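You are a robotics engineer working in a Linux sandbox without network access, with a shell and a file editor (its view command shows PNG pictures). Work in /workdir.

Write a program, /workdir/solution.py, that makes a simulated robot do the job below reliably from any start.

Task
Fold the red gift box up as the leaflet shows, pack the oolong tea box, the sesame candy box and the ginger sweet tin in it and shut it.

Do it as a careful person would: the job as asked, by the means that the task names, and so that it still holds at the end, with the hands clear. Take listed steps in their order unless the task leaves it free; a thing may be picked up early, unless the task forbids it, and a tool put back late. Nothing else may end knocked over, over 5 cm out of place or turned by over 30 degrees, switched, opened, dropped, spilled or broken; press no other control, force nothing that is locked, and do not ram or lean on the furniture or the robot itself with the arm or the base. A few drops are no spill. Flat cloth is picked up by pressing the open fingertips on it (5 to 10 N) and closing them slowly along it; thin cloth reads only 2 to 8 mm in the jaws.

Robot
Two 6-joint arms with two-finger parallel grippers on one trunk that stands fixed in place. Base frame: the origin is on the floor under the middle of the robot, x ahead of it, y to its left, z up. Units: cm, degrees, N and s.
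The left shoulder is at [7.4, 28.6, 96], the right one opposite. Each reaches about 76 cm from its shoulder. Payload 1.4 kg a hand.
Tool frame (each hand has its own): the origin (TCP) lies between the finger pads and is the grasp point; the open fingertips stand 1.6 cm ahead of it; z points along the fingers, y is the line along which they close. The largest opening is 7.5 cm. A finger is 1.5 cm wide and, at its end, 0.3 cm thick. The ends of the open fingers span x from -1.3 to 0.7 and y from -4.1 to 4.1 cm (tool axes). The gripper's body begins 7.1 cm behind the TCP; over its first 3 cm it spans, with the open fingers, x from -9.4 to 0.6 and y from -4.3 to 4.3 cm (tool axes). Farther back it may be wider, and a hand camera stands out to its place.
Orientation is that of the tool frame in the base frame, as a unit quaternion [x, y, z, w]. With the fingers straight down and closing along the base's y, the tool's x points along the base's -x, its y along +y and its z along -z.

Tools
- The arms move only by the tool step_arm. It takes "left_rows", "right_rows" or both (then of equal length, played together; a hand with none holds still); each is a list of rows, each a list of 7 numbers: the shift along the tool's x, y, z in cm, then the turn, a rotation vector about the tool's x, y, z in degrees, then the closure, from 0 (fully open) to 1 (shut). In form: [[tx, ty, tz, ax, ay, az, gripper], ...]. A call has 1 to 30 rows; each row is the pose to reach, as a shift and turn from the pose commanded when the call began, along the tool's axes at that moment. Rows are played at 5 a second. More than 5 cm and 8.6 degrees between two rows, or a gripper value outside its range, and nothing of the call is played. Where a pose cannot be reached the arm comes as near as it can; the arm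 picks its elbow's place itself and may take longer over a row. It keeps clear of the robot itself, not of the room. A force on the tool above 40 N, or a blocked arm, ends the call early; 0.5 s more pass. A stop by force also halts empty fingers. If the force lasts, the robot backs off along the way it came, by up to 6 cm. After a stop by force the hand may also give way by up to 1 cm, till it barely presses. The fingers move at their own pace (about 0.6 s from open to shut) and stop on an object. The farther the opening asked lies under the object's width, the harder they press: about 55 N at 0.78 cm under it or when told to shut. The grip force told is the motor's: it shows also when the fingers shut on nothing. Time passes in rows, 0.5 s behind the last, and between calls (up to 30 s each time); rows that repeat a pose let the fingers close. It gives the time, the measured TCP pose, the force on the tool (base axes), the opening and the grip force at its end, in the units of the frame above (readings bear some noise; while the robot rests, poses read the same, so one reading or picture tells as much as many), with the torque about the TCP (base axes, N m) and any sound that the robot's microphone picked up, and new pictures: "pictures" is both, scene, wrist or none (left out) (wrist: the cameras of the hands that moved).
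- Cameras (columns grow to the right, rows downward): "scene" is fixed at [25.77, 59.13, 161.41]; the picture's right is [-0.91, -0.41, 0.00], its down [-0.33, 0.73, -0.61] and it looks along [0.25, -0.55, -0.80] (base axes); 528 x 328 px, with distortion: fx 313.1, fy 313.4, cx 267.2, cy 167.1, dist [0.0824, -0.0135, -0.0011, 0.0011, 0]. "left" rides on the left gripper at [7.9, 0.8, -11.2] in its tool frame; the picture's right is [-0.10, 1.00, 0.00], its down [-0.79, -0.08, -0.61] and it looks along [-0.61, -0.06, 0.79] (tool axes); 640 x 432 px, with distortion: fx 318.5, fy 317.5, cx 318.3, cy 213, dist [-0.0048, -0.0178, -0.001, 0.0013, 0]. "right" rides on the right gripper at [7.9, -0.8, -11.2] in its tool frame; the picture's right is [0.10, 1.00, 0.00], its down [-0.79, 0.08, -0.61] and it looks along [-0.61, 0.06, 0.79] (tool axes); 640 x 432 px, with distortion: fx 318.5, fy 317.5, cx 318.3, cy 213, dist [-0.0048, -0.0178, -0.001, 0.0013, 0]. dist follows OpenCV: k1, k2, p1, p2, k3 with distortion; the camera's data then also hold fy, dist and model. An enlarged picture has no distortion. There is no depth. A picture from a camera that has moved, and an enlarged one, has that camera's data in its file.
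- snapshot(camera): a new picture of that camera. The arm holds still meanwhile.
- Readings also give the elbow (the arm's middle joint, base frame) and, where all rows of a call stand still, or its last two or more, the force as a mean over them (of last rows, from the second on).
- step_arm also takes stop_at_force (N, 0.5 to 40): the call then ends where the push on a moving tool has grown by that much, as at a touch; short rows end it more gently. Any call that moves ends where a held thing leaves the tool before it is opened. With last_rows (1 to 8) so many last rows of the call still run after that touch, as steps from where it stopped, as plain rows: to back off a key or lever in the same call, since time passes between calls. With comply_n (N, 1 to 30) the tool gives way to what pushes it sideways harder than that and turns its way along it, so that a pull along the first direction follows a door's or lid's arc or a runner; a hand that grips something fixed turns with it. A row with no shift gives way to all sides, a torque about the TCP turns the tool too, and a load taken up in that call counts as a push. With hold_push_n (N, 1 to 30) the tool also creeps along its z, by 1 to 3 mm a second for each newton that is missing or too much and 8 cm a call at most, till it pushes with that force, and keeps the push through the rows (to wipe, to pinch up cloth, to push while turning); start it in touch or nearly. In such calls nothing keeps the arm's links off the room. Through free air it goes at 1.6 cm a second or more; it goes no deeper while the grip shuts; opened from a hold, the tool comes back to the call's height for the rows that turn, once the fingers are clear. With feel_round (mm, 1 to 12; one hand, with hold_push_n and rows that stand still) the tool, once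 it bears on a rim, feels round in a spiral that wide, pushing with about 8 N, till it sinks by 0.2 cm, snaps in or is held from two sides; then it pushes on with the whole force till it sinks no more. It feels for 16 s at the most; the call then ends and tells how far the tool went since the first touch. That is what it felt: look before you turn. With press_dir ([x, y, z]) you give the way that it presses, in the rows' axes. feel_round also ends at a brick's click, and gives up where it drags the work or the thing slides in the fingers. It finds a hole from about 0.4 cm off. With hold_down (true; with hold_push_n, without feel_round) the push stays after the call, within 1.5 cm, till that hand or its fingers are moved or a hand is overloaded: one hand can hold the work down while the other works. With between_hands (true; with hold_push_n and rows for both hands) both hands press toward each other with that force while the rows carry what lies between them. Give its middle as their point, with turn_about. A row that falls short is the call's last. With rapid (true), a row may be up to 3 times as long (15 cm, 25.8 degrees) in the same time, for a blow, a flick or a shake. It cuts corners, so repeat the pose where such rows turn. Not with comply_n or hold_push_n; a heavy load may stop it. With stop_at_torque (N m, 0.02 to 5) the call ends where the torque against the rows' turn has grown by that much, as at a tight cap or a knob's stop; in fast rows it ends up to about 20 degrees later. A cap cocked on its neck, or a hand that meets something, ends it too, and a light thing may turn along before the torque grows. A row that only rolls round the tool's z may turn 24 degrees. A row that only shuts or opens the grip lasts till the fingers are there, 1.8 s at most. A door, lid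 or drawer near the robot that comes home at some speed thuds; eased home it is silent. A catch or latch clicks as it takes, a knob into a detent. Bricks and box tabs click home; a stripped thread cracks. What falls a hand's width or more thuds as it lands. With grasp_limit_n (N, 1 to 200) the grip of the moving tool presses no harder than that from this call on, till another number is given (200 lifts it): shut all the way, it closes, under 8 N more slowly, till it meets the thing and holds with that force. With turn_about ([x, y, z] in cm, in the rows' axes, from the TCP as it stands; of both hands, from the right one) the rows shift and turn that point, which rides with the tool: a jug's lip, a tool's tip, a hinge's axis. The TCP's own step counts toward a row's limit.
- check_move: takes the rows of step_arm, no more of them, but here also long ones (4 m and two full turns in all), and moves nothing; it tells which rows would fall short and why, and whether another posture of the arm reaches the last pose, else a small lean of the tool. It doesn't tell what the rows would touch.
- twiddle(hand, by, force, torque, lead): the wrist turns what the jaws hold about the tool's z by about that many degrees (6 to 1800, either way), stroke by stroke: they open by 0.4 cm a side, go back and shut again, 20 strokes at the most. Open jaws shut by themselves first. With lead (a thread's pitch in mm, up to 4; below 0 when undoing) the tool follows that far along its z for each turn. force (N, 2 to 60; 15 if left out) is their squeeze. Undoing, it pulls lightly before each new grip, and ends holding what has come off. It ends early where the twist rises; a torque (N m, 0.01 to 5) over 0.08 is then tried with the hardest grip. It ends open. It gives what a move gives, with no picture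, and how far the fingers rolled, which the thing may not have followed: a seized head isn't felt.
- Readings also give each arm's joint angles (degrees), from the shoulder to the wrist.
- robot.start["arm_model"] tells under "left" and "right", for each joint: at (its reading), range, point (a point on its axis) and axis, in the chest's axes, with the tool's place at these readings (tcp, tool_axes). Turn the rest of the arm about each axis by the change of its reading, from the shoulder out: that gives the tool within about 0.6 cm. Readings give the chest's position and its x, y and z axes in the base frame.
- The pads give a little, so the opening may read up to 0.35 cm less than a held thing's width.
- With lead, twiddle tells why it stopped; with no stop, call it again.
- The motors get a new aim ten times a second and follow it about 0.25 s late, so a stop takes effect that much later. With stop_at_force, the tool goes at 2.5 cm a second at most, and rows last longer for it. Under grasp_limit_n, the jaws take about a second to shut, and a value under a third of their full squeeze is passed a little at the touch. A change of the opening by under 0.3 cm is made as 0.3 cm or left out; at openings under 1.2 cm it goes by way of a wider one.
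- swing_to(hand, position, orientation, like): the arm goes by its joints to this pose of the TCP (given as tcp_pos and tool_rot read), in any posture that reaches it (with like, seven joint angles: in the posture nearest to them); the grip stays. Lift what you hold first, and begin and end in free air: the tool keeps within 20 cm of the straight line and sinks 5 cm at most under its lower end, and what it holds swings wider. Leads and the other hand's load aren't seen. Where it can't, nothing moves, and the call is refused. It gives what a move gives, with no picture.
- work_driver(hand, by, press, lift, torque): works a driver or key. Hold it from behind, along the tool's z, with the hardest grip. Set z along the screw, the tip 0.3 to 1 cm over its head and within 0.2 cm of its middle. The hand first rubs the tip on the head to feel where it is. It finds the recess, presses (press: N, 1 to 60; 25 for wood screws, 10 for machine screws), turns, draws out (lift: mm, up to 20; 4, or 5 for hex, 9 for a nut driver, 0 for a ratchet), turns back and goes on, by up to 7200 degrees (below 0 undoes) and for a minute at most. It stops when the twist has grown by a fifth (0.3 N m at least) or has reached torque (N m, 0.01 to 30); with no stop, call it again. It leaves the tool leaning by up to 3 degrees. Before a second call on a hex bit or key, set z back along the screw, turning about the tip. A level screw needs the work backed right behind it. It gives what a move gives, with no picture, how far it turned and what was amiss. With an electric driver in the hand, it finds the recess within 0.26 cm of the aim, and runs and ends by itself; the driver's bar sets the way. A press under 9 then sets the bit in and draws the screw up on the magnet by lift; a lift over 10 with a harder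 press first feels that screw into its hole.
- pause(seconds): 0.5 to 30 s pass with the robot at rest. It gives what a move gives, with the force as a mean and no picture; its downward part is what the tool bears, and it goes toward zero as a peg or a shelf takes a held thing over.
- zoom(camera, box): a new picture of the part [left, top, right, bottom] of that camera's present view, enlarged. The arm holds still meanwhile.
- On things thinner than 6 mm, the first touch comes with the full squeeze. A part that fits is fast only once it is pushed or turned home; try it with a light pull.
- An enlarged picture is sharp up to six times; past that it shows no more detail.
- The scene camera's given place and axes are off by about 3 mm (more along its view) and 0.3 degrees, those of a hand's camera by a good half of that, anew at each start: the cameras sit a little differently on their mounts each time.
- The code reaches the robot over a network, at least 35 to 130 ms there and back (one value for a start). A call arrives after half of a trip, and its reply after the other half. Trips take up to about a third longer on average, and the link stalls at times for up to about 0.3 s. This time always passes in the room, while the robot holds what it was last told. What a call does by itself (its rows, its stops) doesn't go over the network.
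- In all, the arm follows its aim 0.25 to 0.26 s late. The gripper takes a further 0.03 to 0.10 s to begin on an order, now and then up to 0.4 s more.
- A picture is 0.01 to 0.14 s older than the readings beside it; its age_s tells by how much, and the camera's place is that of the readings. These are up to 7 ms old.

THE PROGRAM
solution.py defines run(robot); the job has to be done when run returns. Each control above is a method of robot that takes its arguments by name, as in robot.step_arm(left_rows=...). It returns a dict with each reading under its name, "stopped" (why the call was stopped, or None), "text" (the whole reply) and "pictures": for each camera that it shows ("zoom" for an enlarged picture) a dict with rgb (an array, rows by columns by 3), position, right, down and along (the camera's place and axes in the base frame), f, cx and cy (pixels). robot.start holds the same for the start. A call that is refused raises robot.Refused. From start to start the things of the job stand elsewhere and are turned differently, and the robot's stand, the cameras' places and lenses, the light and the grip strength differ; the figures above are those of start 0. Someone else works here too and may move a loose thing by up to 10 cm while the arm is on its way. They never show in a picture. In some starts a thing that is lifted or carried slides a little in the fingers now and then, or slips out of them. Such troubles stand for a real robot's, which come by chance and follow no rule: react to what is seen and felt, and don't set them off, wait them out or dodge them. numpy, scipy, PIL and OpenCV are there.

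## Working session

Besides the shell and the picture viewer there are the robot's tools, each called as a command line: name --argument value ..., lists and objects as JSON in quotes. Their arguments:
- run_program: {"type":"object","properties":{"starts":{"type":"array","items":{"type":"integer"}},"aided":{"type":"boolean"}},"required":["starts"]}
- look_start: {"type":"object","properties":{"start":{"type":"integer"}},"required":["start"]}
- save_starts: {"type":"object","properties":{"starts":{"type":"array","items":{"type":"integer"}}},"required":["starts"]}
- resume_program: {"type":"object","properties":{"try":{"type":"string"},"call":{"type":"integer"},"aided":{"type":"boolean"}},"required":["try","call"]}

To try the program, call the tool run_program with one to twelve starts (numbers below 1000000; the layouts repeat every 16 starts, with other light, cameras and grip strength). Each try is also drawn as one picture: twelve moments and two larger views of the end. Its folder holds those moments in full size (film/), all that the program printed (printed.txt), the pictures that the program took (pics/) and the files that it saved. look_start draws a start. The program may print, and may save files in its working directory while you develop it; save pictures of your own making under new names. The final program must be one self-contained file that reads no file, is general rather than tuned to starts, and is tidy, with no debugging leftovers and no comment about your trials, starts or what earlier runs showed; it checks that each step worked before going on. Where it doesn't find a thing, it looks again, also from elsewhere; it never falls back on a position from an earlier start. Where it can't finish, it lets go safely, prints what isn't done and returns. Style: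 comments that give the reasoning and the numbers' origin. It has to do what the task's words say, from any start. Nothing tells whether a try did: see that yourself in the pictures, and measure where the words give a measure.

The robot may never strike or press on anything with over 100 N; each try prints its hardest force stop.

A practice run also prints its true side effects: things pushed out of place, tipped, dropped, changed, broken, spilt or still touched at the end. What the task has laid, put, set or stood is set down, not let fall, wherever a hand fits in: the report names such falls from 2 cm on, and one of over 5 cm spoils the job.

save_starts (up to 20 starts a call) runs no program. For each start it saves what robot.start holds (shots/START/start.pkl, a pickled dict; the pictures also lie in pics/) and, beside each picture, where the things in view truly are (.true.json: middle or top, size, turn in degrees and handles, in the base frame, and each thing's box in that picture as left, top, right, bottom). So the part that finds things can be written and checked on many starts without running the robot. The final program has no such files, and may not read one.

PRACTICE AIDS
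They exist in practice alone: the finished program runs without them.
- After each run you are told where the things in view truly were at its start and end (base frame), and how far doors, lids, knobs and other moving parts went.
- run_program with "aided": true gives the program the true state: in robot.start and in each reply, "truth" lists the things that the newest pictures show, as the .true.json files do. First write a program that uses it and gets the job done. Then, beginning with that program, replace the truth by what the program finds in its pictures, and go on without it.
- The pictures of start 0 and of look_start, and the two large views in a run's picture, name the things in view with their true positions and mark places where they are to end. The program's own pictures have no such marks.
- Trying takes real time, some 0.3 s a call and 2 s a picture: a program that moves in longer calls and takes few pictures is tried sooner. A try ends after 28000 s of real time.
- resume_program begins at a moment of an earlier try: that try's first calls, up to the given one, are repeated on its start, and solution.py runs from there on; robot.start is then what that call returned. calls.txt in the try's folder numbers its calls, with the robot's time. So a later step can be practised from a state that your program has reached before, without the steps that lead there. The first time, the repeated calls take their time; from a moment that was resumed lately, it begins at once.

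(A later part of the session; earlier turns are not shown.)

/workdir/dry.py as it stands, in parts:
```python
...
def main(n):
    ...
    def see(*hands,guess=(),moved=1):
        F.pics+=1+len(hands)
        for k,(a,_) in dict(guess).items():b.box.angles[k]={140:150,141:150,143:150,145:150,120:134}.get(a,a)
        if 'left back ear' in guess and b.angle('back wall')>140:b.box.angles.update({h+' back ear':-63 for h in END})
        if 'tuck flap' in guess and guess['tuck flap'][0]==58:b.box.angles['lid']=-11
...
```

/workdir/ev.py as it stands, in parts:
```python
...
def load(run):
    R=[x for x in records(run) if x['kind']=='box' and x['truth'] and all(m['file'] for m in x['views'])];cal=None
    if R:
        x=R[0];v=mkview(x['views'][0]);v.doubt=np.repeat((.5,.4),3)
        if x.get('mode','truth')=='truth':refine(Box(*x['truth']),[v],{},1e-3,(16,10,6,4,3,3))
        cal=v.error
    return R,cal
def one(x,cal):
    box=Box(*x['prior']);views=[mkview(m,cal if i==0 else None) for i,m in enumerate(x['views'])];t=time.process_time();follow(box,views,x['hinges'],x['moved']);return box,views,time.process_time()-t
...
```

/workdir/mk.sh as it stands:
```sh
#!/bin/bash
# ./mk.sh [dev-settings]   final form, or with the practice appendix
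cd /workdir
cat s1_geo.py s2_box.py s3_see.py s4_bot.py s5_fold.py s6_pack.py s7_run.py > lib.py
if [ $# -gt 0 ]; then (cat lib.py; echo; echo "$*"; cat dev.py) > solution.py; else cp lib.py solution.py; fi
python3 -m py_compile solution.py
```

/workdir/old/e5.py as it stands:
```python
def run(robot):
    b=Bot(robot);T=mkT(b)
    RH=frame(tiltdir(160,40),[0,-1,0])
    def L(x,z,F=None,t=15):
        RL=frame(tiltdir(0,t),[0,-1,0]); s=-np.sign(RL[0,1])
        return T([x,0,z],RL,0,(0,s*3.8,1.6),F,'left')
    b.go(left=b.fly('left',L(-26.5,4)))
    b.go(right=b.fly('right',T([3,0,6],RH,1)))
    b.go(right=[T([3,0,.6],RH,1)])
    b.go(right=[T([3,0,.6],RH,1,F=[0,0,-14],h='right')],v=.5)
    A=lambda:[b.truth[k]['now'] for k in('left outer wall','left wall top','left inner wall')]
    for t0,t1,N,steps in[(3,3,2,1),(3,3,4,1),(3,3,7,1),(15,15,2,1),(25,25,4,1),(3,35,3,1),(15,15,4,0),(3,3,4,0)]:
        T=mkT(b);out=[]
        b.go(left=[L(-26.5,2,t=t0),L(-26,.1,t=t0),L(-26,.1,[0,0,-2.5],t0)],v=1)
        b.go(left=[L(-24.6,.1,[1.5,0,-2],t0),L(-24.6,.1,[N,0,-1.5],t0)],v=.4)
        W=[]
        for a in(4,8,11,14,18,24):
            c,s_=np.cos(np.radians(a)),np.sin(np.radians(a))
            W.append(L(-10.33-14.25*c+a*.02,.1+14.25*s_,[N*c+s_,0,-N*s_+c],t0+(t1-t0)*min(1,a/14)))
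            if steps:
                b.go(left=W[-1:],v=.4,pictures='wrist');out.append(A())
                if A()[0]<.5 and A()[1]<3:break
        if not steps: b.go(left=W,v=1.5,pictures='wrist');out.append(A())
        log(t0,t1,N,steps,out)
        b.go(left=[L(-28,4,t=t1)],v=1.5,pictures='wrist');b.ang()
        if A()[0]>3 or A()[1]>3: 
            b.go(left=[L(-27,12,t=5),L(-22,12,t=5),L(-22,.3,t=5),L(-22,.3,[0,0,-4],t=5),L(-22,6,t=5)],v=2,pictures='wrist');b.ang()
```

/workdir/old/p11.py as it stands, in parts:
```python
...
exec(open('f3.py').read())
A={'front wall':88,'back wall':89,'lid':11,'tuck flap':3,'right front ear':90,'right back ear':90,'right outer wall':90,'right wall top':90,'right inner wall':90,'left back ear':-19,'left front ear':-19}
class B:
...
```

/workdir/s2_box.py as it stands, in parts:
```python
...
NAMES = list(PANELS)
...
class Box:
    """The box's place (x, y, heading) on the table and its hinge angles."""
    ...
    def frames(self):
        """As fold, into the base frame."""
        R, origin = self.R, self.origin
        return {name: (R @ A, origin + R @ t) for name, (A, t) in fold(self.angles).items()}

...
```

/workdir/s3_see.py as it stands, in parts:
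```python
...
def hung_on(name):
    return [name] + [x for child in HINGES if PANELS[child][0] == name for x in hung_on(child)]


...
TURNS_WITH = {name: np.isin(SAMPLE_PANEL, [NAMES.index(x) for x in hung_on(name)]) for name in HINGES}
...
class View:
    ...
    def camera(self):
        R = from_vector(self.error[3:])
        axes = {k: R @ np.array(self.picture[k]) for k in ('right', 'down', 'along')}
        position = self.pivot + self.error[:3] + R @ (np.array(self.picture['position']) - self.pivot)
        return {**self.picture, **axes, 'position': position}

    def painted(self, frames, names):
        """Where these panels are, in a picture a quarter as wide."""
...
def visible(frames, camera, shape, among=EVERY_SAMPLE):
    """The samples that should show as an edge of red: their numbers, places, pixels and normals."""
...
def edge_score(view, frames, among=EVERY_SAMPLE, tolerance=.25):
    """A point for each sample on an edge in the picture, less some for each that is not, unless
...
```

```bash
cd /workdir && cat s4_bot.py; cat ev.py
```

```text
# ------------------------------------------------------------------------------------ the robot

class Bot:
    """The robot, and what is known about the things in front of it."""

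    def __init__(self, robot):
        self.robot, self.now = robot, robot.start
        chest = np.array(self.now['chest position'])
        self.arm = {h: Arm(self.now['arm_model'][h], chest, h) for h in END}
        self.command = {h: self.reading(h) for h in END}
        self.closure = {h: closure_for(self.width(h)) for h in END}
        self.offset = {h: np.zeros(6) for h in END}     # true less read joint angles, from pictures
        self.trim = {h: np.zeros(6) for h in END}       # added to the command to cancel a lag
        self.goal = {}                                  # each hand's latest goal
        self.load = {h: [] for h in END}                # tool-frame spheres of what a hand carries
        self.scene = self.now['pictures']['scene']
        self.gains = {}                                 # each camera's white balance
        self.box = self.tray = self.edge = self.grip = None

    # ---- readings

    def joints(self, hand):
        return np.array(self.now[hand + '_joint angles'])[Arm.JOINTS]

    def width(self, hand):
        return self.now[hand + '_width']

    def reading(self, hand):
        return np.array(self.now[hand + '_tcp_pos']), Rotation.from_quat(self.now[hand + '_tool_rot']).as_matrix()

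    def error(self, hand):
        """Shift and turn that take the tool from where it is read to where it is."""
        return self.arm[hand].jacobian(self.joints(hand)) @ self.offset[hand]

    def pose(self, hand):
        (p, R), error = self.reading(hand), self.error(hand)
        return p + error[:3], from_vector(error[3:]) @ R

    def tip(self, hand, point=TIP):
        """Where a point of the tool is in the box frame."""
        p, R = self.pose(hand)
        return self.box.R.T @ (p + R @ point - self.box.origin)

    def angle(self, *hinges):
        return sum(self.box.angles[name] for name in hinges)

    # ---- moves

    def at(self, place, R, closure=None, point=TIP, force=None):
        """The goal that puts a point of the tool at `place`; all is given in the box frame."""
        B = self.box.R
        return Goal(self.box.origin + B @ (np.array(place, float) - R @ point), B @ R, closure,
                    None if force is None else B @ np.array(force, float))

    def aim(self, hand, goal):
        """The pose to command. The joints are springs, so a force is a matter of aiming beyond."""
        if goal.raw:
            return goal.p, goal.R
        arm = self.arm[hand]
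        q, miss = arm.inverse(goal.p, goal.R, self.joints(hand), 12)
        if miss > .1:
            q = arm.solve(goal.p, goal.R)[0]
        p1, R1, points, axes = arm.chain(q)
        q = q - self.offset[hand] + self.trim[hand]
        if goal.force is not None:
            q = q + np.degrees(np.cross(axes, p1 + R1 @ goal.on - points) @ goal.force / 100 / STIFFNESS)
        p2, R2 = arm.pose(q)
        return goal.p + p2 - p1, R2 @ R1.T @ goal.R

    def rows(self, hand, goals, speed, turn):
        """Poses through the goals, at most `speed` cm and `turn` degrees apart, all within reach."""
        arm, q, closure = self.arm[hand], self.joints(hand), self.closure[hand]
        rows, last = [], self.command[hand]
        for goal in goals:
            self.goal[hand] = goal
            closure = closure if goal.closure is None else goal.closure
            target = self.aim(hand, goal)
            for p, R in between(last, target, steps(last, target, speed, turn)):
                q, miss = arm.inverse(p, R, q)
                if miss > .1:
                    p, R = arm.pose(np.clip(q, arm.low + 1, arm.high - 1))
                rows.append((p, R, closure))
            last = target
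        return rows

    def play(self, rows, **options):
        """Send up to 30 of the rows; gives how many of them were played."""
        call, source, last = {h: [] for h in rows}, [], dict(self.command)
        for i, row in enumerate(zip(*rows.values())):
            count = max(steps(last[h], r, 4.9, 8.5) for h, r in zip(rows, row))
            if i and len(source) + count > 30:
                break
            source += [i] * count
            for h, (p, R, closure) in zip(rows, row):
                p0, R0 = self.command[h]
                call[h] += [[*map(float, R0.T @ (p1 - p0)), *map(float, to_vector(R0.T @ R1)), float(closure)]
                            for p1, R1 in between(last[h], (p, R), count)]
                last[h] = p, R
        self.now = self.robot.step_arm(**{h + '_rows': call[h] for h in rows}, **options)
        done = source[-1] + 1
        if self.now['stopped']:
            # Any stop makes the measured poses the commanded ones, for both hands.
            row = re.search(r'row (\d+)', self.now['stopped'])
            done = source[min(int(row.group(1)), len(source)) - 1] + 1 if row else done
            last = {h: self.reading(h) for h in END}
        elif 'out of reach' in self.now['text']:
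            last.update({h: self.reading(h) for h in rows})
        self.command = last
        self.closure.update({h: rows[h][done - 1][2] for h in rows})
        return done

    def go(self, goals, speed=3., turn=8., **options):
        """Move one or both hands through their lists of goals; gives the replies' text."""
        rows = {h: self.rows(h, goals[h], speed, turn) for h in goals}
        count = max(map(len, rows.values()))
        rows = {h: r + r[-1:] * (count - len(r)) for h, r in rows.items()}
        text = ''
        while count:
            done = self.play(rows, **options)
            rows, count = {h: r[done:] for h, r in rows.items()}, count - done
            text, stop = text + self.now['text'], self.now['stopped']
            if not stop:
                continue
            for h in END.keys() - rows.keys():      # the stop has ended the other hand's push
                if h in self.goal and self.goal[h].force is not None:
                    self.play({h: self.rows(h, [self.goal[h]], 1.5, 8)})
            if 'left the tool' not in stop:
                raise Bumped(text)
            if any(self.load[h] for h in rows):
                raise Dropped(text)
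        return text

    def move(self, hand, *goals, **options):
        return self.go({hand: goals}, **options)

    def track(self, hand, *goals, free=None, **options):
        """Go from goal to goal and trim away what lag is left, but for that along `free`.

        The wrist gives up to 0.65 cm for each newton, so a pushing tip would leave its path.
        """
        weight, limit = vec(1, 1, 1, .35, .35, .35), vec(2.5, 2.5, 2.5, 9, 9, 5)
        for goal in goals:
            self.move(hand, goal, **options)
            p, R = self.pose(hand)
            lag = np.r_[goal.p - p, to_vector(goal.R @ R.T)]
            if free is not None:
                n = goal.force / np.linalg.norm(goal.force) if free is True else self.box.R @ free
                lag[:3] -= n * (n @ (goal.p + goal.R @ TIP - p - R @ TIP))
            J = weight[:, None] * self.arm[hand].jacobian(self.joints(hand))
            step = J.T @ np.linalg.solve(J @ J.T + .002 * np.eye(6), weight * lag)
            self.trim[hand] = np.clip(self.trim[hand] + .7 * step, -limit, limit)

    def relax(self, hand):
        self.trim[hand] = np.zeros(6)

    def wait(self, seconds):
        self.now = self.robot.pause(seconds=seconds)

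    def room(self, hand, q, closure, frames, other):
        """The least gap between an arm at joint angles q and everything else."""
        S = self.arm[hand].spheres(q, closure, self.load[hand])
        gaps = [panel_gap(frames, S), sphere_gap(S, other) - .5, trunk_gap(S) + 1.5,
                (S[:, 2] - S[:, 3]).min() - TABLE - .3, q[2] / 6 - 1.5]
        return min(gaps if self.tray is None else gaps + [tray_gap(self.tray, S)])

    def ends(self, hand, goal):
        """Joint angles of the present command and of the command for the goal."""
        self.relax(hand)
        arm = self.arm[hand]
        start = arm.inverse(*self.command[hand], self.joints(hand))[0]
        return start, np.clip(arm.solve(*self.aim(hand, goal))[0], arm.low + 1, arm.high - 1)

    def route(self, hand, postures, closure):
        """Raw goals along straight lines in joint space."""
        return [Goal(*self.arm[hand].pose(q), closure, raw=True) for q in sweep(postures)]

    def travel(self, hand, goal, wanted=2.5):
        """Go to a goal through free air, on a way that keeps `wanted` cm off everything known."""
        arm, mate = self.arm[hand], OTHER[hand]
        closure = self.closure[hand] if goal.closure is None else goal.closure
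        frames = self.box.frames() if self.box else {}
        commanded = self.arm[mate].inverse(*self.command[mate], self.joints(mate))[0]
        other = np.vstack([self.arm[mate].spheres(q, self.closure[mate]) for q in (self.joints(mate), commanded)])
        start, end = self.ends(hand, goal)

        def room(q):
            return self.room(hand, q + self.offset[hand], closure, frames, other)

        def shortfall(vias, give_up):
            # Close to a tight start or end no more room can be asked than there is.
            postures, worst = sweep([start, *vias, end]), 0
            for q in postures[::5] + postures:
                need = min([wanted] + [gap - .3 + .2 * np.linalg.norm(arm.pose(q)[0] - p) for p, gap in tight])
                worst = max(worst, need - room(q))
                if worst > give_up:
                    break
            return worst

        def raised(q, up, back):
            p, R = arm.pose(q)
            return np.clip(arm.inverse(p + (0, 0, up) - back * R[:, 2], R, q, 8)[0], arm.low + 5, arm.high - 5)

        tight = [(arm.pose(q)[0], room(q)) for q in (start, end)]
        plain = [[]] + [[raised(q, up, back) for q in (start, end)]
                        for up, back in ((5, 0), (0, 5), (12, 0), (8, 6), (22, 0), (32, 0))]
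        dice, least, best = np.random.default_rng(0), 99, []
        for i in range(250):
            if i < len(plain):
                vias = plain[i]
            else:
                vias = [np.clip(q + dice.normal(size=6) * dice.choice([4, 10, 20]), arm.low + 5, arm.high - 5)
                        for q in (best if i % 2 and best else plain[1 + i // 2 % 6])]
            lack = shortfall(vias, least)
            if lack < least:
                least, best = lack, vias
            if least <= 0:
                break
        self.move(hand, *self.route(hand, [start, *best, end], goal.closure))
        self.goal[hand] = goal

    def park(self, *hands):
        """Wait above the table's near corners, the camera looking down at the work."""
        for hand in hands:
            self.travel(hand, Goal((32, 38 if hand == 'left' else -30, 96), DOWN))

    def back_off(self, hand, by=7):
        """Take the push off, let go of the card, and draw the hand back along its fingers."""
        self.relax(hand)
        p, R = self.pose(hand)
        self.move(hand, Goal(p - .5 * R[:, 2], R), speed=1.5)
        if self.width(hand) > .08 and not self.load[hand]:
            wide = closure_for(3 if self.width(hand) < .6 else JAWS)
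            self.move(hand, *[Goal(p - .5 * R[:, 2], R, min(wide, self.closure[hand]))] * 4, grasp_limit_n=40)
        self.move(hand, Goal(p - by * R[:, 2] + (0, 0, 2), R), speed=1.5)

    # ---- pictures

    def view(self, camera):
        picture = self.robot.snapshot(camera=camera)['pictures'][camera]
        if camera not in self.gains:
            self.gains[camera] = white_balance(picture)
        if camera == 'scene':
            return View(picture, self.gains[camera])
        return View(picture, self.gains[camera], self.reading(camera)[0], self.error(camera), (.5, 1.5))

    def zoom(self, points, margin=4):
        """An enlarged picture from the scene camera that holds the points."""
        height, width = self.scene['rgb'].shape[:2]
        u = project(self.scene, points)
        pad = margin * self.scene['f'] / np.linalg.norm(points.mean(0) - self.scene['position'])
        low, high = np.clip([u.min(0) - pad, u.max(0) + pad], 0, (width, height))
        low = np.minimum(low, (width - 40, height - 25))
        window = [int(x) for x in (*low, *np.maximum(high, low + (40, 25)))]
        return View(self.robot.zoom(camera='scene', box=window)['pictures']['zoom'], self.gains['scene'])

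    def learn(self, hand, view):
        """Put a hand camera's fitted error down to offsets of the arm's joints."""
        if view.hits > 30:
            J = self.arm[hand].jacobian(self.joints(hand))
            damping = np.diag([.003] * 3 + [.03] * 3)
            self.offset[hand] += J.T @ np.linalg.solve(J @ J.T + damping, view.error - view.prior)

    def look(self, hand):
        """Find where the hand is from its picture of the box, which is taken to be as last seen."""
        view = self.view(hand)
        register(self.box, view)
        self.learn(hand, view)

    def see(self, *hands, guess=(), moved=1.):
        """Find the box anew with the scene camera and these hands' cameras.

        `guess` gives, for each hinge that has been turned, about what it should read and by how
        much that may be off; `moved` tells by how many cm the box may have slid. The hand that
        holds the box looks into it too, but its offsets stay as they were when it took hold.
        """
        guess = dict(guess)
        holder = [self.grip.hand] if self.grip and guess and self.grip.hand not in hands else []
        for _ in range(2):      # a box that has been moved far may lie partly outside the zoom
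            before = self.box.place.copy()
            self.box.angles.update({name: angle for name, (angle, _) in guess.items()})
            views = [self.zoom(self.box.corners())] + [self.view(h) for h in (*hands, *holder)]
            follow(self.box, views, {name: doubt for name, (_, doubt) in guess.items()}, moved)
            if np.abs((self.box.place - before) / (3, 3, 12)).max() < 1:
                break
        for hand, view in zip(hands, views[1:]):
            self.learn(hand, view)

    def approach(self, hand, goal, *hinges):
        """Travel to goal(), a place just off the box, and look, above all at these hinges; follow
        if the box has been moved."""
        for _ in range(3):
            self.travel(hand, goal())
            self.see(hand, guess={name: (self.angle(name), 6) for name in hinges})
            if np.linalg.norm(goal().p - self.goal[hand].p) < 2:
                break

    # ---- where to work

    def best_place(self, usual, keys):
        """A place for the box near the usual one, on the table and clear of the tray, at which
        the key poses (hand, goal at the box's present place) are well within reach."""
        B, origin = self.box.R, self.box.origin
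        keys = [(self.arm[h], B.T @ (p - origin), B.T @ R, g.closure or 0) for h, g in keys for p, R in [self.aim(h, g)]]

        def cost(place):
            box = Box(place, self.box.angles)
            corners = box.corners()
            gaps = [self.clearance(box), corners[:4, 0].min() - self.edge + 1]
            for arm, p, R, closure in keys:
                q, miss = arm.solve(box.origin + box.R @ p, box.R @ R)
                S = arm.spheres(q, closure)
                gaps += [arm.slack(q) / 5 - 2 * miss, trunk_gap(S) + .5, tray_gap(self.tray, S) + .5]
            return (np.maximum(2 - np.array(gaps), 0) ** 2).sum() + .01 * (((place - usual) / (1, 1, 1.5)) ** 2).sum()

        return descend(cost, usual, np.diag([1, 1, 3]), (4, 2, 1))

    def clearance(self, box):
        """Room between the card and the tray, or the leaflet's stand at the table's far side."""
        points = border_points(box.frames())[0][::4]
        return min(tray_gap(self.tray, np.c_[points, np.zeros(len(points))]), self.edge + 55 - points[:, 0].max())


def steps(a, b, speed, turn):
    """Into how many rows the way from pose a to pose b has to be cut."""
    ratio = max(np.linalg.norm(b[0] - a[0]) / speed, np.linalg.norm(to_vector(a[1].T @ b[1])) / turn)
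    return max(1, int(np.ceil(ratio)))


def between(a, b, count):
    turn = to_vector(a[1].T @ b[1])
    return [(a[0] + (b[0] - a[0]) * t, a[1] @ from_vector(turn * t)) for t in np.arange(1, count + 1) / count]


def sweep(postures):
    """Joint angles at most 4 degrees apart along the lines from each posture to the next."""
    return [q for a, b in zip(postures, postures[1:])
            for q in np.linspace(a, b, int(np.abs(b - a).max() / 4) + 2)[1:]]

"""ev.py [-w where] RUNGLOB...: replay the recorded pictures through follow()"""
import sys,glob,os,time,pickle,collections
os.environ['OMP_NUM_THREADS']=os.environ['OPENBLAS_NUM_THREADS']='1'
from lib import *
from pic import records,mosaic
cv2.setNumThreads(1)
np.set_printoptions(precision=1,suppress=True,linewidth=200)
def short(k):return k.replace('left ','L').replace('right ','R').replace(' wall','').replace(' ','')
def mkview(m,cal=None):
    pic={k:v for k,v in m.items() if k not in('hash','shape','pivot','prior','doubt','gains','file')};pic['rgb']=cv2.imread(m['file'])[...,::-1].copy()
    v=View(pic,m['gains'],m['pivot'],m['prior'],m['doubt'][[0,3]])
    if cal is not None:v.error=cal.copy();v.prior=cal.copy()
    return v
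def load(run):
    R=[x for x in records(run) if x['kind']=='box' and x['truth'] and all(m['file'] for m in x['views'])];cal=None
    if R:
        x=R[0];v=mkview(x['views'][0]);v.doubt=np.repeat((.5,.4),3)
        if x.get('mode','truth')=='truth':refine(Box(*x['truth']),[v],{},1e-3,(16,10,6,4,3,3))
        cal=v.error
    return R,cal
def one(x,cal):
    box=Box(*x['prior']);views=[mkview(m,cal if i==0 else None) for i,m in enumerate(x['views'])];t=time.process_time();follow(box,views,x['hinges'],x['moved']);return box,views,time.process_time()-t
def draw(v,box,col,im=None):
    im=v.picture['rgb'][...,::-1].copy() if im is None else im;cam=v.camera();F=box.frames();P=border_points(F)[0];ok=((P-cam['position'])@cam['along']>3)&(ray_hits(F,cam['position'],P).min(0)>.97)
    for u in project(cam,P[ok]).clip(-99,999):cv2.circle(im,(int(u[0]+.5),int(u[1]+.5)),1,col,-1)
    return im
def work(a):
    run,w=a;R,cal=load(run);out=[];seen=collections.Counter()
    for x in R:
        key=x['where'].split(':')[0],tuple(x['hinges']);seen[key]+=1
        if (w and not any(k in x['where'] for k in w.split(','))) or seen[key]>(4 if x['hinges'] else 2) and 'stroke' not in key[0] or (x['tilt'] or 0)>4 or key[0]=='overfold_wall' and seen[key]>2:continue
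        box,views,dt=one(x,cal);T=Box(*x['truth'])
        err={k:box.angles[k]-T.angles[k] for k in HINGES if k not in x['stale']}
        for h in END:
            if h+' inner wall' in err:err[h+' inner wall']+=err.pop(h+' wall top',0)
        out.append(dict(run=run,n=x['n'],where=key[0],dp=box.place-T.place,err=err,hinges=x['hinges'],dt=dt,T=T.angles,P=x['prior'][1],hits=[v.hits for v in views],jump=[np.abs(v.error-v.prior)[:3].max() for v in views[1:]]))
    return out
if __name__=='__main__':
    A=sys.argv[1:];w=None
    if A[0]=='-d':
        ims=[]
        for a in A[3:]:
            if '_' in a:R,cal=load(a);continue
            n,_,k=a.partition('.');x=min(R,key=lambda x:abs(x['n']-int(n)));box,views,_=one(x,cal);T=Box(*x['truth']);print(n,x['where'],box.place-T.place,{short(k):(round(box.angles[k]),round(T.angles[k])) for k in x['hinges']},[(v.hits,v.error-v.prior) for v in views[1:]])
            ims+=[(f"{x['run'][4:]} {x['n']}",draw(v,box,(255,255,0))) for i,v in enumerate(views) if k=='' or i==int(k)]
        mosaic(ims,int(A[1]),int(A[2]));sys.exit()
    if A[0]=='-w':w=A[1];A=A[2:]
    import multiprocessing as mp
    runs=[os.path.basename(r) for a in A for r in sorted(glob.glob('runs/'+a))]
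    O=[o for l in mp.Pool(2).map(work,[(r,w) for r in runs],1) for o in l];S=collections.defaultdict(list);bad=0
    for o in O:
        for k in o['hinges']:
            if k in o['err']:S[o['where'][:9]+' '+short(k)].append(o['err'][k])
        big={k:e for k,e in o['err'].items() if abs(e)>(float(os.environ.get('TOL',5)) if k in o['hinges'] else 9)}
        if big or np.abs(o['dp']/(1,1,3)).max()>.8 or max(o['jump'],default=0)>1:
            bad+=1
            if bad<=int(os.environ.get('N',40)):print(o['run'].replace('_start','s'),o['n'],o['where'][:10],o['dp'],' '.join('%s%s %.0f%+.0f(g%.0f)'%(short(k),'' if k in o['hinges'] else '*',o['T'][k],e,o['P'][k]) for k,e in big.items()),o['hits'],np.array(o['jump']))
    print(bad,'bad of',len(O),'dt mean %.2f max %.1f'%(np.mean([o['dt'] for o in O]),max(o['dt'] for o in O)))
    print('; '.join('%s %d %+.1f/%.1f'%(k,len(e),np.median(e),np.percentile(np.abs(e),85)) for k,e in S.items()))
```

```bash
cd /workdir && ./mk.sh >/dev/null; nproc; time N=70 python3 ev.py -w stroke,measure,raise_side '084_*' 2>&1 | cut -c1-190
```

```text
2
084s48 280 stroke [-0.1 -0.3 -0.3] Rfrontear 92+6(g88) [291, 129, 37] [0.2 0.7]
084s48 411 stroke [-0.2 -0.3 -0.7] Lbackear -39-9(g-40) [177, 0, 51] [0.  0.2]
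084s48 433 stroke [-0.2 -0.3 -0.1] Lbackear 67+20(g145) [226, 0, 33] [0.  0.3]
084s48 455 stroke [-0.3 -0.3 -0.2] Lbackear 75+7(g149) [216, 19, 40] [0.1 0.3]
084s48 459 stroke [-0.3 -0.2 -0.2] Lbackear 75+12(g82) [222, 3, 39] [0.  0.2]
084s48 476 stroke [-0.2 -0.3  0.1] Lbackear 76+7(g145) [224, 20, 40] [0.2 0.3]
084s48 480 stroke [-0.2 -0.3 -0. ] Lbackear 76+11(g82) [224, 2, 37] [0.  0.2]
084s48 497 stroke [-0.2 -0.2  0.2] Lbackear 77+9(g145) [220, 20, 39] [0.2 0.3]
084s48 501 stroke [-0.2 -0.3  0.1] Lbackear 77+10(g77) [225, 2, 38] [0.  0.3]
084s48 518 stroke [-0.2 -0.2  0.3] Lbackear 77+7(g141) [221, 21, 37] [0.2 0.3]
084s48 522 stroke [-0.2 -0.2  0.1] Lbackear 77+10(g84) [220, 2, 37] [0.  0.3]
084s49 545 stroke [0.3 0.  0.1] Rfrontear 93-8(g88) [238, 109, 30] [0.3 0.6]
084s49 745 stroke [0.2 0.1 0.3] Lfrontear 149+22(g145) [195, 48, 40] [0.3 0.2]
084s49 750 stroke [0.3 0.1 0.3] Lfrontear 150+8(g154) [197, 46, 39] [0.1 0.2]
084s49 757 stroke [0.3 0.1 0.3] Lfrontear 90-90(g88) [187, 77, 37] [0.3 0.2]
084s49 802 raise_side [0.3 0.2 0. ] Linner 37+79(g50) [105, 80, 26] [0.6 0.2]
084s50 478 stroke [0.6 0.2 0.6]  [247, 54, 37] [1.2 0.7]
084s51 265 stroke [-0.4 -0.6 -0.3] Rbackear 151-5(g138) [251, 0, 77] [0.  0.6]
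084s51 269 stroke [-0.3 -0.6 -0.2] Rbackear 160-7(g151) [258, 0, 70] [0.  0.5]
084s51 500 stroke [-0.4 -0.7 -0.3] Lfrontear 147+21(g141) [212, 44, 40] [0.2 0.3]
084s51 554 raise_side [-0.3 -0.8 -0.9] Linner 36+66(g50) [148, 90, 27] [0.4 0.2]
084s52 579 stroke [ 0.7 -0.2 -0. ] Lfrontear 148+8(g145) [199, 55, 45] [0.4 0.3]
084s52 586 stroke [ 0.7 -0.2 -0.1] Lfrontear 89+9(g88) [184, 95, 45] [0.5 0.3]
084s52 630 raise_side [ 0.8 -0.2 -0.5] Linner 33+80(g50) [122, 98, 32] [0.6 0.3]
084s53 433 raise_side [ 0.5 -0.2 -0. ]  [248, 108, 22] [1.  0.5]
084s53 577 stroke [ 0.5 -0.3 -0.3] Lfrontear 145+7(g145) [227, 49, 35] [0.4 0.3]
084s53 584 stroke [ 0.5 -0.4 -0.3] Lfrontear 88+9(g88) [214, 79, 35] [0.5 0.3]
084s53 628 raise_side [ 0.4 -0.2  0.1] Linner 18+88(g50) [145, 82, 20] [0.3 0.3]
084s54 316 stroke [ 0.3  0.1 -0.5] Rbackear 11-26(g17) [97, 0, 25] [0.  0.3]
084s54 326 stroke [0.5 0.4 0.3] front* 84+18(g102) back* 94+26(g121) Rbackear 1-7(g13) [90, 24, 29] [0.3 0.5]
084s54 354 stroke [ 0.4  0.2 -0.1] Rbackear 158-5(g145) [232, 0, 56] [0.  0.3]
084s54 386 stroke [ 0.4  0.2 -0. ] Rfrontear 140+6(g145) [232, 69, 43] [0.5 0.3]
084s54 564 stroke [ 0.3  0.1 -0.7] Lbackear 158-8(g142) [224, 3, 53] [0.  0.3]
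084s54 594 stroke [ 0.4  0.1 -0.6] Lfrontear 147+9(g141) [209, 47, 40] [0.2 0.3]
084s54 606 stroke [ 0.4  0.1 -0.6] Lfrontear 92+7(g88) [215, 79, 41] [0.3 0.3]
084s54 652 raise_side [ 0.3 -0.  -0.7] Linner 35+71(g50) [168, 70, 26] [0.4 0.2]
084s55 504 raise_side [ 0.8 -0.1  0.2] Rinner 34+67(g50) [263, 87, 10] [0.5 0.5]
084s55 678 stroke [ 0.8 -0.2  0.2]  [175, 2, 57] [0.1 0. ]
084s55 682 stroke [ 0.8 -0.2  0.2]  [178, 0, 53] [0.  0.1]
084s55 686 stroke [ 0.8 -0.2  0.1]  [178, 0, 56] [0. 0.]
084s55 696 stroke [ 0.8 -0.2  0.1]  [178, 126, 43] [0.2 0.1]
084s55 716 stroke [ 0.8 -0.2  0.1] Lfrontear 146-149(g145) [215, 45, 42] [0.5 0.1]
084s55 721 stroke [ 0.8 -0.2  0.1]  [224, 55, 42] [0.1 0.1]
084s55 728 stroke [ 0.8 -0.2  0.2] Lfrontear 92-95(g88) [160, 77, 42] [0.5 0.1]
084s55 755 raise_side [ 0.8 -0.1  0.8]  [192, 71] [0.4]
084s55 772 raise_side [ 0.9 -0.1  0.6] Linner 37+72(g50) [130, 77, 27] [0.5 0.1]
084s56 317 stroke [-0.1 -0.1  0.6]  [209, 84, 50] [1.2 0.5]
084s56 347 stroke [-0.1 -0.2  0.6]  [211, 80, 35] [1.1 0.6]
084s56 377 stroke [-0.3 -0.2  0.5] Rfrontear 161-21(g138) [262, 74, 33] [0.1 0.6]
084s56 428 raise_side [-0.2 -0.2  0.6]  [243, 79] [1.6]
084s56 445 raise_side [-0.2 -0.1  0.5]  [222, 186, 25] [1.  0.6]
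084s58 275 stroke [ 0.8 -1.3 -0.5]  [278, 73, 42] [0.4 0.9]
084s58 299 stroke [ 0.8 -1.3 -0.6]  [245, 0, 68] [0.2 0.9]
084s58 304 stroke [ 0.8 -1.3 -0.6]  [237, 0, 52] [0.  0.8]
084s58 311 stroke [ 0.9 -1.3 -0.6]  [288, 95, 29] [0.6 0.8]
084s58 316 stroke [ 0.9 -1.3 -0.6]  [289, 151, 36] [0.4 0.7]
084s58 336 stroke [ 0.9 -1.3 -0.6] Rfrontear 151+20(g145) [262, 62, 37] [1.  0.8]
084s58 343 stroke [ 0.8 -1.3  0.2]  [298, 99, 34] [0.7 0.8]
084s58 387 raise_side [ 0.9 -1.3 -0.3]  [306, 81] [1.1]
084s58 404 raise_side [ 0.9 -1.4 -0.3] Rinner 46+62(g57) [254, 104, 0] [0.4 0. ]
084s58 483 stroke [ 0.8 -1.3 -0.5] Lbackear -42+13(g-43) [175, 26, 62] [0.6 0.2]
084s58 506 stroke [ 0.8 -1.3 -0.3]  [233, 21, 41] [0.5 0.2]
084s58 511 stroke [ 0.8 -1.3 -0.3]  [227, 21, 63] [0.3 0.2]
084s58 516 stroke [ 0.8 -1.3 -0.4]  [222, 21, 36] [0.2 0.2]
084s58 521 stroke [ 0.8 -1.3 -0.3]  [222, 21, 41] [0.2 0.2]
084s58 528 stroke [ 0.8 -1.3 -0.5]  [180, 25, 41] [0.3 0.2]
084s58 533 stroke [ 0.8 -1.3 -0.5]  [229, 114, 41] [1.3 0.2]
084s58 553 stroke [ 0.8 -1.3 -0.4]  [232, 40, 41] [1.  0.1]
084s58 558 stroke [ 0.8 -1.3 -0.4] Lfrontear 160-15(g144) [232, 54, 41] [0.2 0.2]
084s58 565 stroke [ 0.8 -1.3 -0.4]  [194, 83, 41] [0.8 0.2]
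78 bad of 234 dt mean 0.47 max 1.0
stroke Rbackear 52 -0.6/2.4; stroke back 79 -1.0/2.3; stroke Rfrontear 48 -0.2/4.9; raise_sid Router 15 -0.3/1.3; raise_sid Rinner 15 +1.1/2.3; stroke Lbackear 56 -0.3/7.4; stroke Lfrontear 
real	1m19.817s
user	2m22.218s
sys	0m2.407s
```

```bash
cd /workdir && python3 ev.py -d 3 620 084_start49 757 802 084_start48 459 2>&1 | cut -c1-250
```

```text
757 stroke:1709 [0.3 0.1 0.3] {'Lfrontear': (0, 90)} [(77, array([ 0. , -0.3,  0.2, -0.4,  0.5, -0.6])), (37, array([0.1, 0.1, 0.2, 0.4, 0. , 0. ]))]
802 raise_side:1864 [0.3 0.2 0. ] {'Louter': (59, 58), 'Lwalltop': (12, 6), 'Linner': (109, 37)} [(80, array([-0.6,  0.4, -0.4,  0.5,  0.6,  0.4])), (26, array([ 0.2,  0.2,  0.2,  0.3,  0.1, -0. ]))]
459 stroke:1709 [-0.3 -0.2 -0.2] {'Lbackear': (87, 75), 'back': (86, 88)} [(3, array([-0. ,  0. , -0. ,  0.1,  0. ,  0. ])), (39, array([ 0.2, -0. ,  0.2,  0.5, -0.6, -0.8]))]
```

View /workdir/v.png

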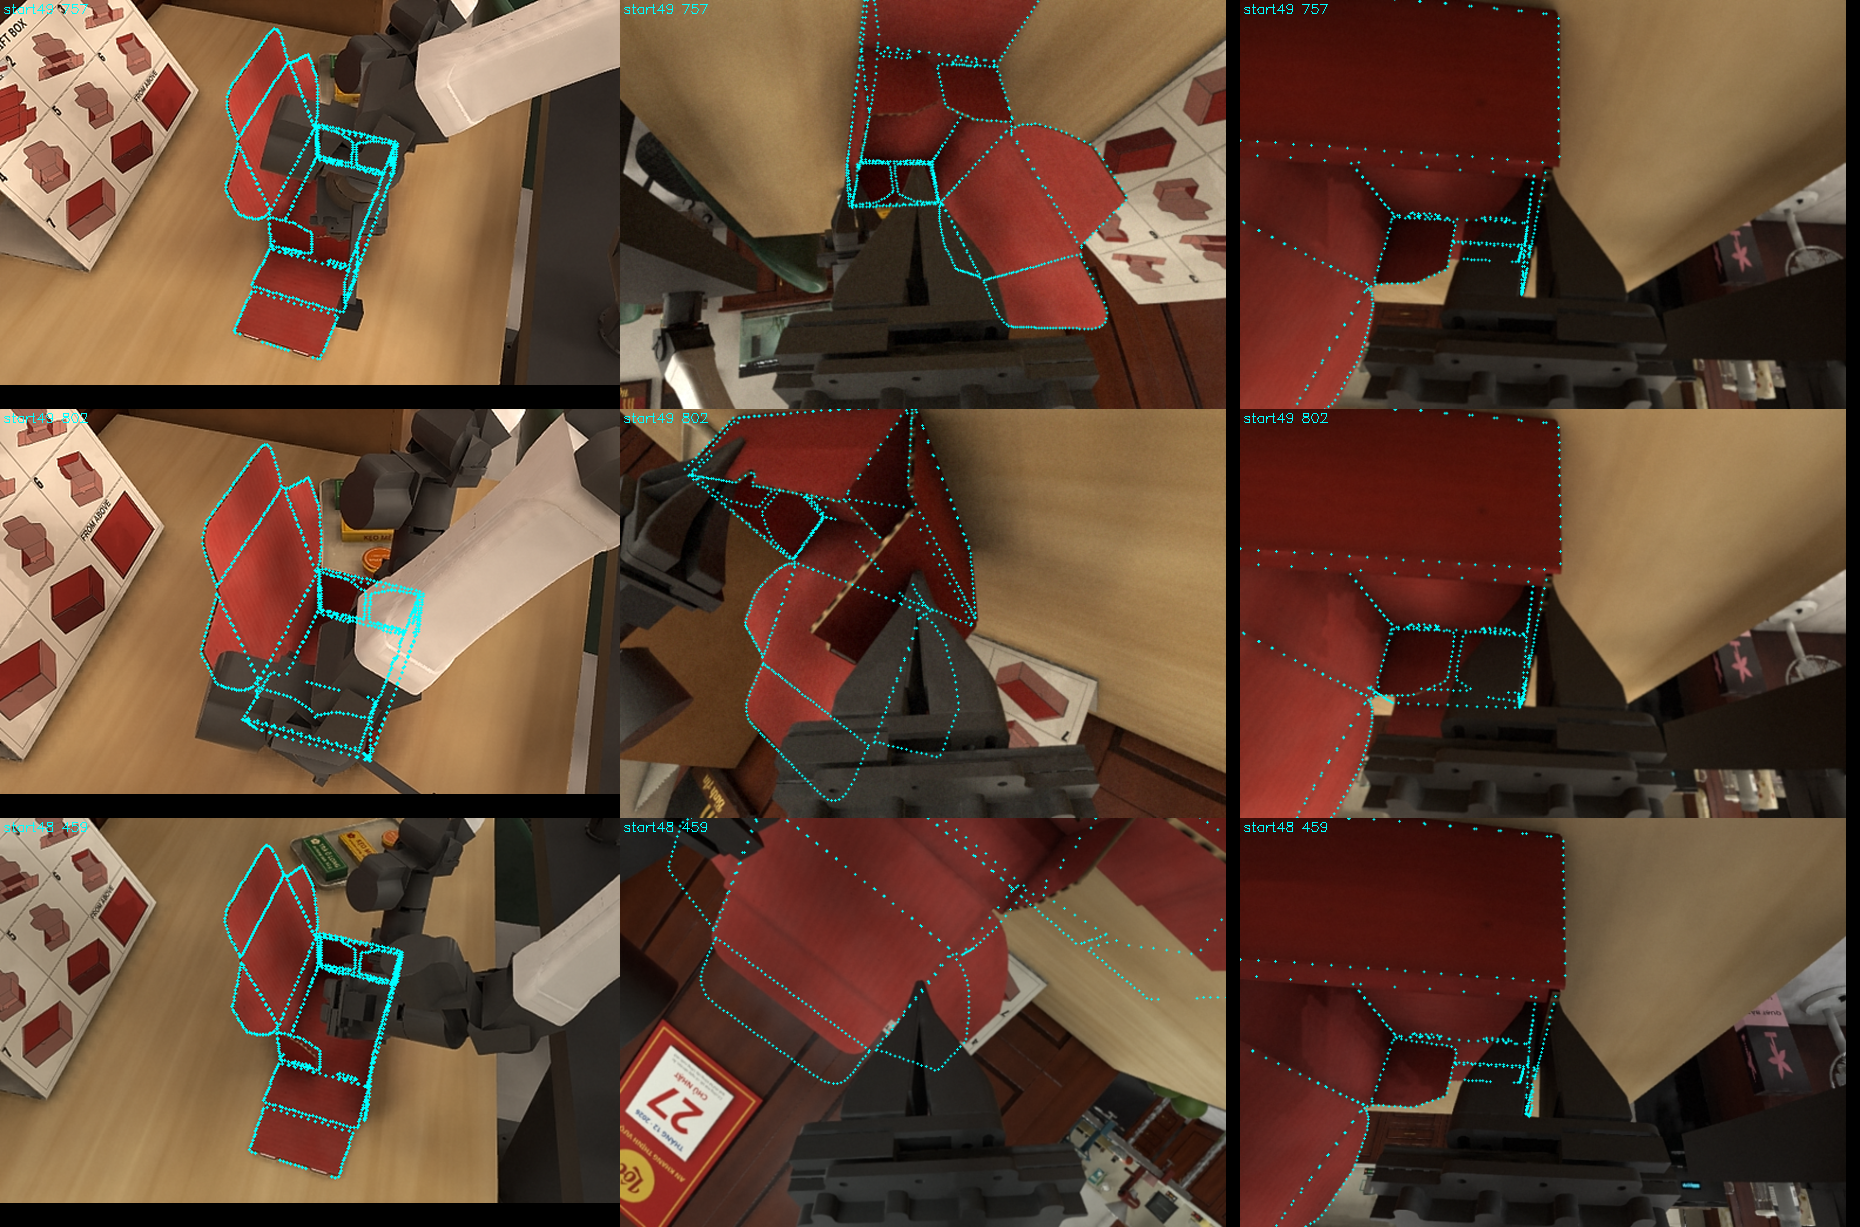

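```bash
cd /workdir && cat > dbg.py <<'E'
import sys
from ev import *
def terms(run,n,name,angles):
    R,cal=load(run);x=min(R,key=lambda x:abs(x['n']-n));box,views,_=one(x,cal);T=Box(*x['truth'])
    print(run,n,name,'true',round(T.angles[name]),'got',round(box.angles[name]))
    moving=hung_on(name);among=np.flatnonzero(TURNS_WITH[name]);frames=box.frames()
    op=[v.evidence*(1-v.painted(frames,[q for q in NAMES if q not in moving])) for v in views]
    for a in angles:
        F=Box(box.place,{**box.angles,name:a}).frames()
        print('  ',a,[(round(float(1.5*(f*v.painted(F,moving)).sum()),1),round(float(edge_score(v,F,among)),1),len(visible(F,v.camera(),v.red.shape,among)[0])) for v,f in zip(views,op)])
    return box,views,T
if __name__=='__main__':
    terms('084_start49',757,'left front ear',(0,45,80,86,90,94,100))
    terms('084_start55',716,'left front ear',(-3,45,90,140,146,150,170))
    terms('084_start49',745,'left front ear',(-3,45,90,140,146,150,170))
    terms('084_start49',802,'left inner wall',(25,31,34,37,40,50,109))
    terms('084_start48',459,'left back ear',(67,71,75,79,83,87,91))
E
python3 dbg.py; sed -n 1,95p s3_see.py | head -100; sed -n 40,119p s2_box.py
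```

```text
084_start49 757 left front ear true 90 got 0
   0 [(0.0, -0.8, 39), (0.0, 1.4, 29), (-0.1, 0.0, 0)]
   45 [(0.0, 0.0, 3), (0.0, -8.6, 26), (-7.9, -5.9, 21)]
   80 [(0.0, 0.0, 2), (0.0, 0.2, 1), (-11.2, -4.1, 18)]
   86 [(0.0, 0.0, 2), (0.0, 0.2, 1), (-11.1, -4.5, 18)]
   90 [(0.0, 0.0, 2), (0.0, 0.1, 1), (-10.8, -4.9, 18)]
   94 [(0.0, 0.0, 2), (0.0, -0.2, 2), (-10.9, -4.7, 17)]
   100 [(0.0, 0.0, 2), (0.0, -1.0, 9), (-10.7, -4.9, 17)]
084_start55 716 left front ear true 146 got -3
   -3 [(0.0, 6.5, 28), (0.0, -4.8, 12), (-0.1, 0.0, 0)]
   45 [(0.0, -3.2, 8), (0.0, -5.1, 15), (-8.6, -6.8, 20)]
   90 [(0.0, -0.3, 14), (0.0, -2.2, 9), (-11.5, -6.4, 18)]
   140 [(0.0, 0.0, 0), (0.0, -1.3, 9), (-6.1, -8.8, 25)]
   146 [(0.0, -0.2, 15), (0.0, -2.2, 9), (-5.1, -9.3, 26)]
   150 [(0.0, -0.1, 14), (0.0, -0.8, 9), (-4.5, -9.5, 27)]
   170 [(0.0, -0.4, 6), (0.0, 0.0, 0), (-1.2, -7.6, 27)]
084_start49 745 left front ear true 149 got 171
   -3 [(0.0, 0.0, 0), (0.0, -4.4, 11), (-0.3, 0.0, 0)]
   45 [(0.0, 0.0, 3), (0.0, -4.8, 15), (-7.9, -6.2, 21)]
   90 [(0.0, 0.0, 2), (0.0, -2.1, 9), (-10.9, -5.1, 17)]
   140 [(0.0, 0.0, 13), (0.0, -3.2, 9), (-5.2, -7.5, 25)]
   146 [(0.0, 0.0, 17), (0.0, -3.2, 9), (-4.3, -7.9, 26)]
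   150 [(0.0, 0.0, 17), (0.0, -1.8, 9), (-3.8, -8.3, 27)]
   170 [(0.0, 0.0, 0), (0.0, 0.0, 0), (-0.8, -5.6, 27)]
084_start49 802 left inner wall true 37 got 109
   25 [(0.0, 0.0, 22), (5.1, 12.7, 24), (-34.8, -4.3, 42)]
   31 [(0.0, 0.0, 21), (5.3, 4.9, 23), (-35.3, -4.8, 42)]
   34 [(0.0, 0.0, 9), (5.3, -0.4, 23), (-35.5, -4.9, 42)]
   37 [(0.0, 0.0, 8), (5.4, -2.1, 22), (-35.5, -4.0, 42)]
   40 [(0.0, 0.0, 8), (5.4, -3.0, 22), (-35.7, -4.9, 42)]
   50 [(0.0, 0.0, 7), (5.4, -4.4, 22), (-36.9, -5.0, 42)]
   109 [(0.0, 0.0, 9), (6.1, -5.3, 18), (-0.3, -9.9, 43)]
084_start48 459 left back ear true 75 got 87
   67 [(0.0, 3.3, 20), (-1.2, -8.1, 21), (16.4, 11.1, 18)]
   71 [(0.0, 7.8, 20), (0.4, -7.5, 21), (16.5, 12.2, 18)]
   75 [(0.0, 10.1, 12), (2.8, -5.4, 21), (16.5, 13.8, 18)]
   79 [(0.0, 5.6, 6), (3.6, -5.2, 20), (16.8, 14.9, 18)]
   83 [(0.0, 5.7, 6), (4.1, -5.2, 20), (17.2, 16.5, 17)]
   87 [(0.0, 5.8, 6), (3.5, -1.2, 9), (17.4, 16.9, 17)]
   91 [(0.0, 5.8, 6), (1.6, 0.0, 0), (18.1, 16.1, 17)]

# -------------------------------------------------------------------------------------- seeing

def border_samples(step=.45):
    """Points along the panels' borders: panel, x, y and outward normal in the flat blank, and
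    kind (0 crease, 1 cut edge, 2 edge of a slot)."""
    samples = []
    for i, (name, (_, point, axis, outline, cuts)) in enumerate(PANELS.items()):
        sides = list(zip(outline, outline[1:] + outline[:1]))
        if cuts is None:
            k = 1 if axis[0] else 0
            cut = [(a, b) for a, b in sides if not a[k] == b[k] == point[k]]
        else:
            cut = [side for line in cuts for side in zip(line, line[1:])]
        creases = [(a, b) for a, b in sides if (a, b) not in cut and np.hypot(*np.subtract(a, b)) > 3
                   and not (a[1] == b[1] < -13 or abs(a[0] + b[0]) > 49)]
        slots = [side for s in SLOTS for side in zip(s, s[1:] + s[:1])] if name == 'floor' else []
        for kind, lines in enumerate((creases, cut, slots)):
            for a, b in lines:
                d = np.subtract(b, a)
                length = np.hypot(*d)
                count = max(1, int(length / step / (1 if kind else 2)))
                samples += [(i, *(a + d * (t + .5) / count), d[1] / length, -d[0] / length, kind) for t in range(count)]
    return np.array(samples)


def hung_on(name):
    return [name] + [x for child in HINGES if PANELS[child][0] == name for x in hung_on(child)]


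SAMPLES = border_samples()
SAMPLE_PANEL, SAMPLE_KIND = SAMPLES[:, 0].astype(int), SAMPLES[:, 5]
TURNS_WITH = {name: np.isin(SAMPLE_PANEL, [NAMES.index(x) for x in hung_on(name)]) for name in HINGES}
EVERY_SAMPLE = np.arange(len(SAMPLES))
CORNERS = np.array([np.resize(OUTLINE[name], (12, 2)) for name in NAMES])
INWARD = (np.array([np.resize(np.roll(OUTLINE[name], -1, 0), (12, 2)) for name in NAMES]) - CORNERS) @ ((0, 1), (-1, 0))
RIM = {name: np.linspace(OUTLINE[name], np.roll(OUTLINE[name], -1, 0), 3, False, axis=1).reshape(-1, 2) for name in NAMES}


def stacked(frames):
    return [np.array([frames[name][k] for name in NAMES]) for k in (0, 1)]


def border_points(frames, i=EVERY_SAMPLE):
    """The samples' places in the card's middle, their outward normals and their panels' normals."""
    R, t = (x[SAMPLE_PANEL[i]] for x in stacked(frames))
    return (t + np.einsum('nij,nj->ni', R[:, :, :2], SAMPLES[i, 1:3]),
            np.einsum('nij,nj->ni', R[:, :, :2], SAMPLES[i, 3:5]), R[:, :, 2])


def ray_hits(frames, eye, points):
    """For rays from the eye through the points (at 1): where each panel is met, else inf."""
    R, t = stacked(frames)
    start, way = (eye - t)[:, None] @ R, (points - eye) @ R
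    s = -start[..., 2] / np.where(np.abs(way[..., 2]) < 1e-9, 1e-9, way[..., 2])
    met = start[..., :2] + s[..., None] * way[..., :2]
    inside = (INWARD @ met.swapaxes(1, 2) >= (CORNERS * INWARD).sum(2)[..., None]).all(1)
    return np.where(inside & (s > 0), s, np.inf)


def project(camera, points):
    d = points - camera['position']
    z = np.maximum(d @ camera['along'], .5)
    x, y = d @ camera['right'] / z, d @ camera['down'] / z
    if camera.get('dist') is not None:
        k1, k2, p1, p2, k3 = camera['dist']
        r2 = np.minimum(x * x + y * y, 2.5)
        k = 1 + r2 * (k1 + r2 * (k2 + r2 * k3))
        x, y = x * k + 2 * p1 * x * y + p2 * (r2 + 2 * x * x), y * k + p1 * (r2 + 2 * y * y) + 2 * p2 * x * y
    return np.stack([camera['f'] * x + camera['cx'], (camera.get('fy') or camera['f']) * y + camera['cy']], -1)


def sample(image, u):
    return cv2.remap(image, np.float32(u[..., 0]), np.float32(u[..., 1]), cv2.INTER_LINEAR, borderValue=0)


MAP = np.dstack(np.meshgrid(np.arange(0., 91), np.arange(-60., 81), indexing='ij'))    # 1 cm cells


def map_pixels(camera, height=0):
    return project(camera, np.dstack([MAP, np.full(MAP.shape[:2], TABLE + height)]))


def white_balance(picture):
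    """The gains that give the table's wood the colour it has in neutral light."""
    colours = sample(picture['rgb'], map_pixels(picture)[35:68, 15:110]).reshape(-1, 3) + 4.
    r, g, b = colours.T
    wood = colours[(r < 1.7 * g) & (g > 1.2 * b) & (g > 50)]
    return np.float32((159, 135, 100) / np.median(wood, 0)) if len(wood) > 50 else np.ones(3, np.float32)


class View:
    """A picture, its colour classes and the error of its camera's place (shift, turn about pivot).

    Classes go by the logarithms of red/green and green/blue, which shade leaves unchanged:
                ('lid wing', 'lid', wing, None)):
            panels[f'{hand} {name}'] = (parent, (s * outline[0][0], 0), (0, -s, 0), placed(outline),
                                        cuts and [placed(cut) for cut in cuts])
    return panels


PANELS = make_panels()
NAMES = list(PANELS)
HINGES = NAMES[1:]
OUTLINE = {name: np.array(panel[3]) for name, panel in PANELS.items()}
SLOTS = [[(x - .25, y - 1.32), (x - .25, y + 1.32), (x + .25, y + 1.32), (x + .25, y - 1.32)]
         for x in (-9.67, 9.67) for y in (-3.33, 3.33)]


def side_hinges(hand):
    return [hand + name for name in (' outer wall', ' wall top', ' inner wall')]


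def fold(angles):
    """For each panel the turn and shift that take it from the flat blank to its folded place."""
    frames = {'floor': (np.eye(3), vec(0, 0, HALF_CARD))}
    for name in HINGES:
        parent, point, axis = PANELS[name][:3]
        (R, t), turn, p = frames[parent], rot(axis, angles.get(name, 0)), vec(*point, 0)
        frames[name] = R @ turn, t + R @ (p - turn @ p)
    return frames


class Box:
    """The box's place (x, y, heading) on the table and its hinge angles."""

    def __init__(self, place, angles=()):
        self.place = np.array(place, float)
        self.angles = {**dict.fromkeys(HINGES, 0.), **dict(angles)}

    def copy(self):
        return Box(self.place, self.angles)

    @property
    def R(self):
        return rot_z(self.place[2])

    @property
    def origin(self):
        return vec(*self.place[:2], TABLE)

    def frames(self):
        """As fold, into the base frame."""
        R, origin = self.R, self.origin
        return {name: (R @ A, origin + R @ t) for name, (A, t) in fold(self.angles).items()}

    def corners(self):
        return np.vstack([OUTLINE[name] @ R[:, :2].T + t for name, (R, t) in self.frames().items()])

    def point(self, panel, flat, angles=()):
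        """Box-frame place of a point of the flat blank, with some hinges set otherwise."""
        R, t = fold({**self.angles, **dict(angles)})[panel]
        return R @ np.array(flat, float) + t

    def normal(self, panel, angles=()):
        """Box-frame direction in which a panel moves as it is folded further."""
        return fold({**self.angles, **dict(angles)})[panel][0][:, 2]


def panel_gap(frames, S):
    """Room between spheres and the panels that stand off the table."""
    least = 9.
    for name, (R, t) in frames.items():
        if abs(R[2, 2]) > .995 and t[2] < TABLE + .5:
            continue
        corners = OUTLINE[name]
        local = (S[:, :3] - t) @ R
        edges = np.roll(corners, -1, 0) - corners
        D = local[:, None, :2] - corners
        along = np.clip((D * edges).sum(2) / (edges * edges).sum(1), 0, 1)
        beside = np.linalg.norm(D - along[..., None] * edges, axis=2).min(1)
        beside[(edges[:, 0] * D[..., 1] >= edges[:, 1] * D[..., 0]).all(1)] = 0
        least = min(least, (np.hypot(beside, local[:, 2]) - HALF_CARD - S[:, 3]).min())
    return least
```

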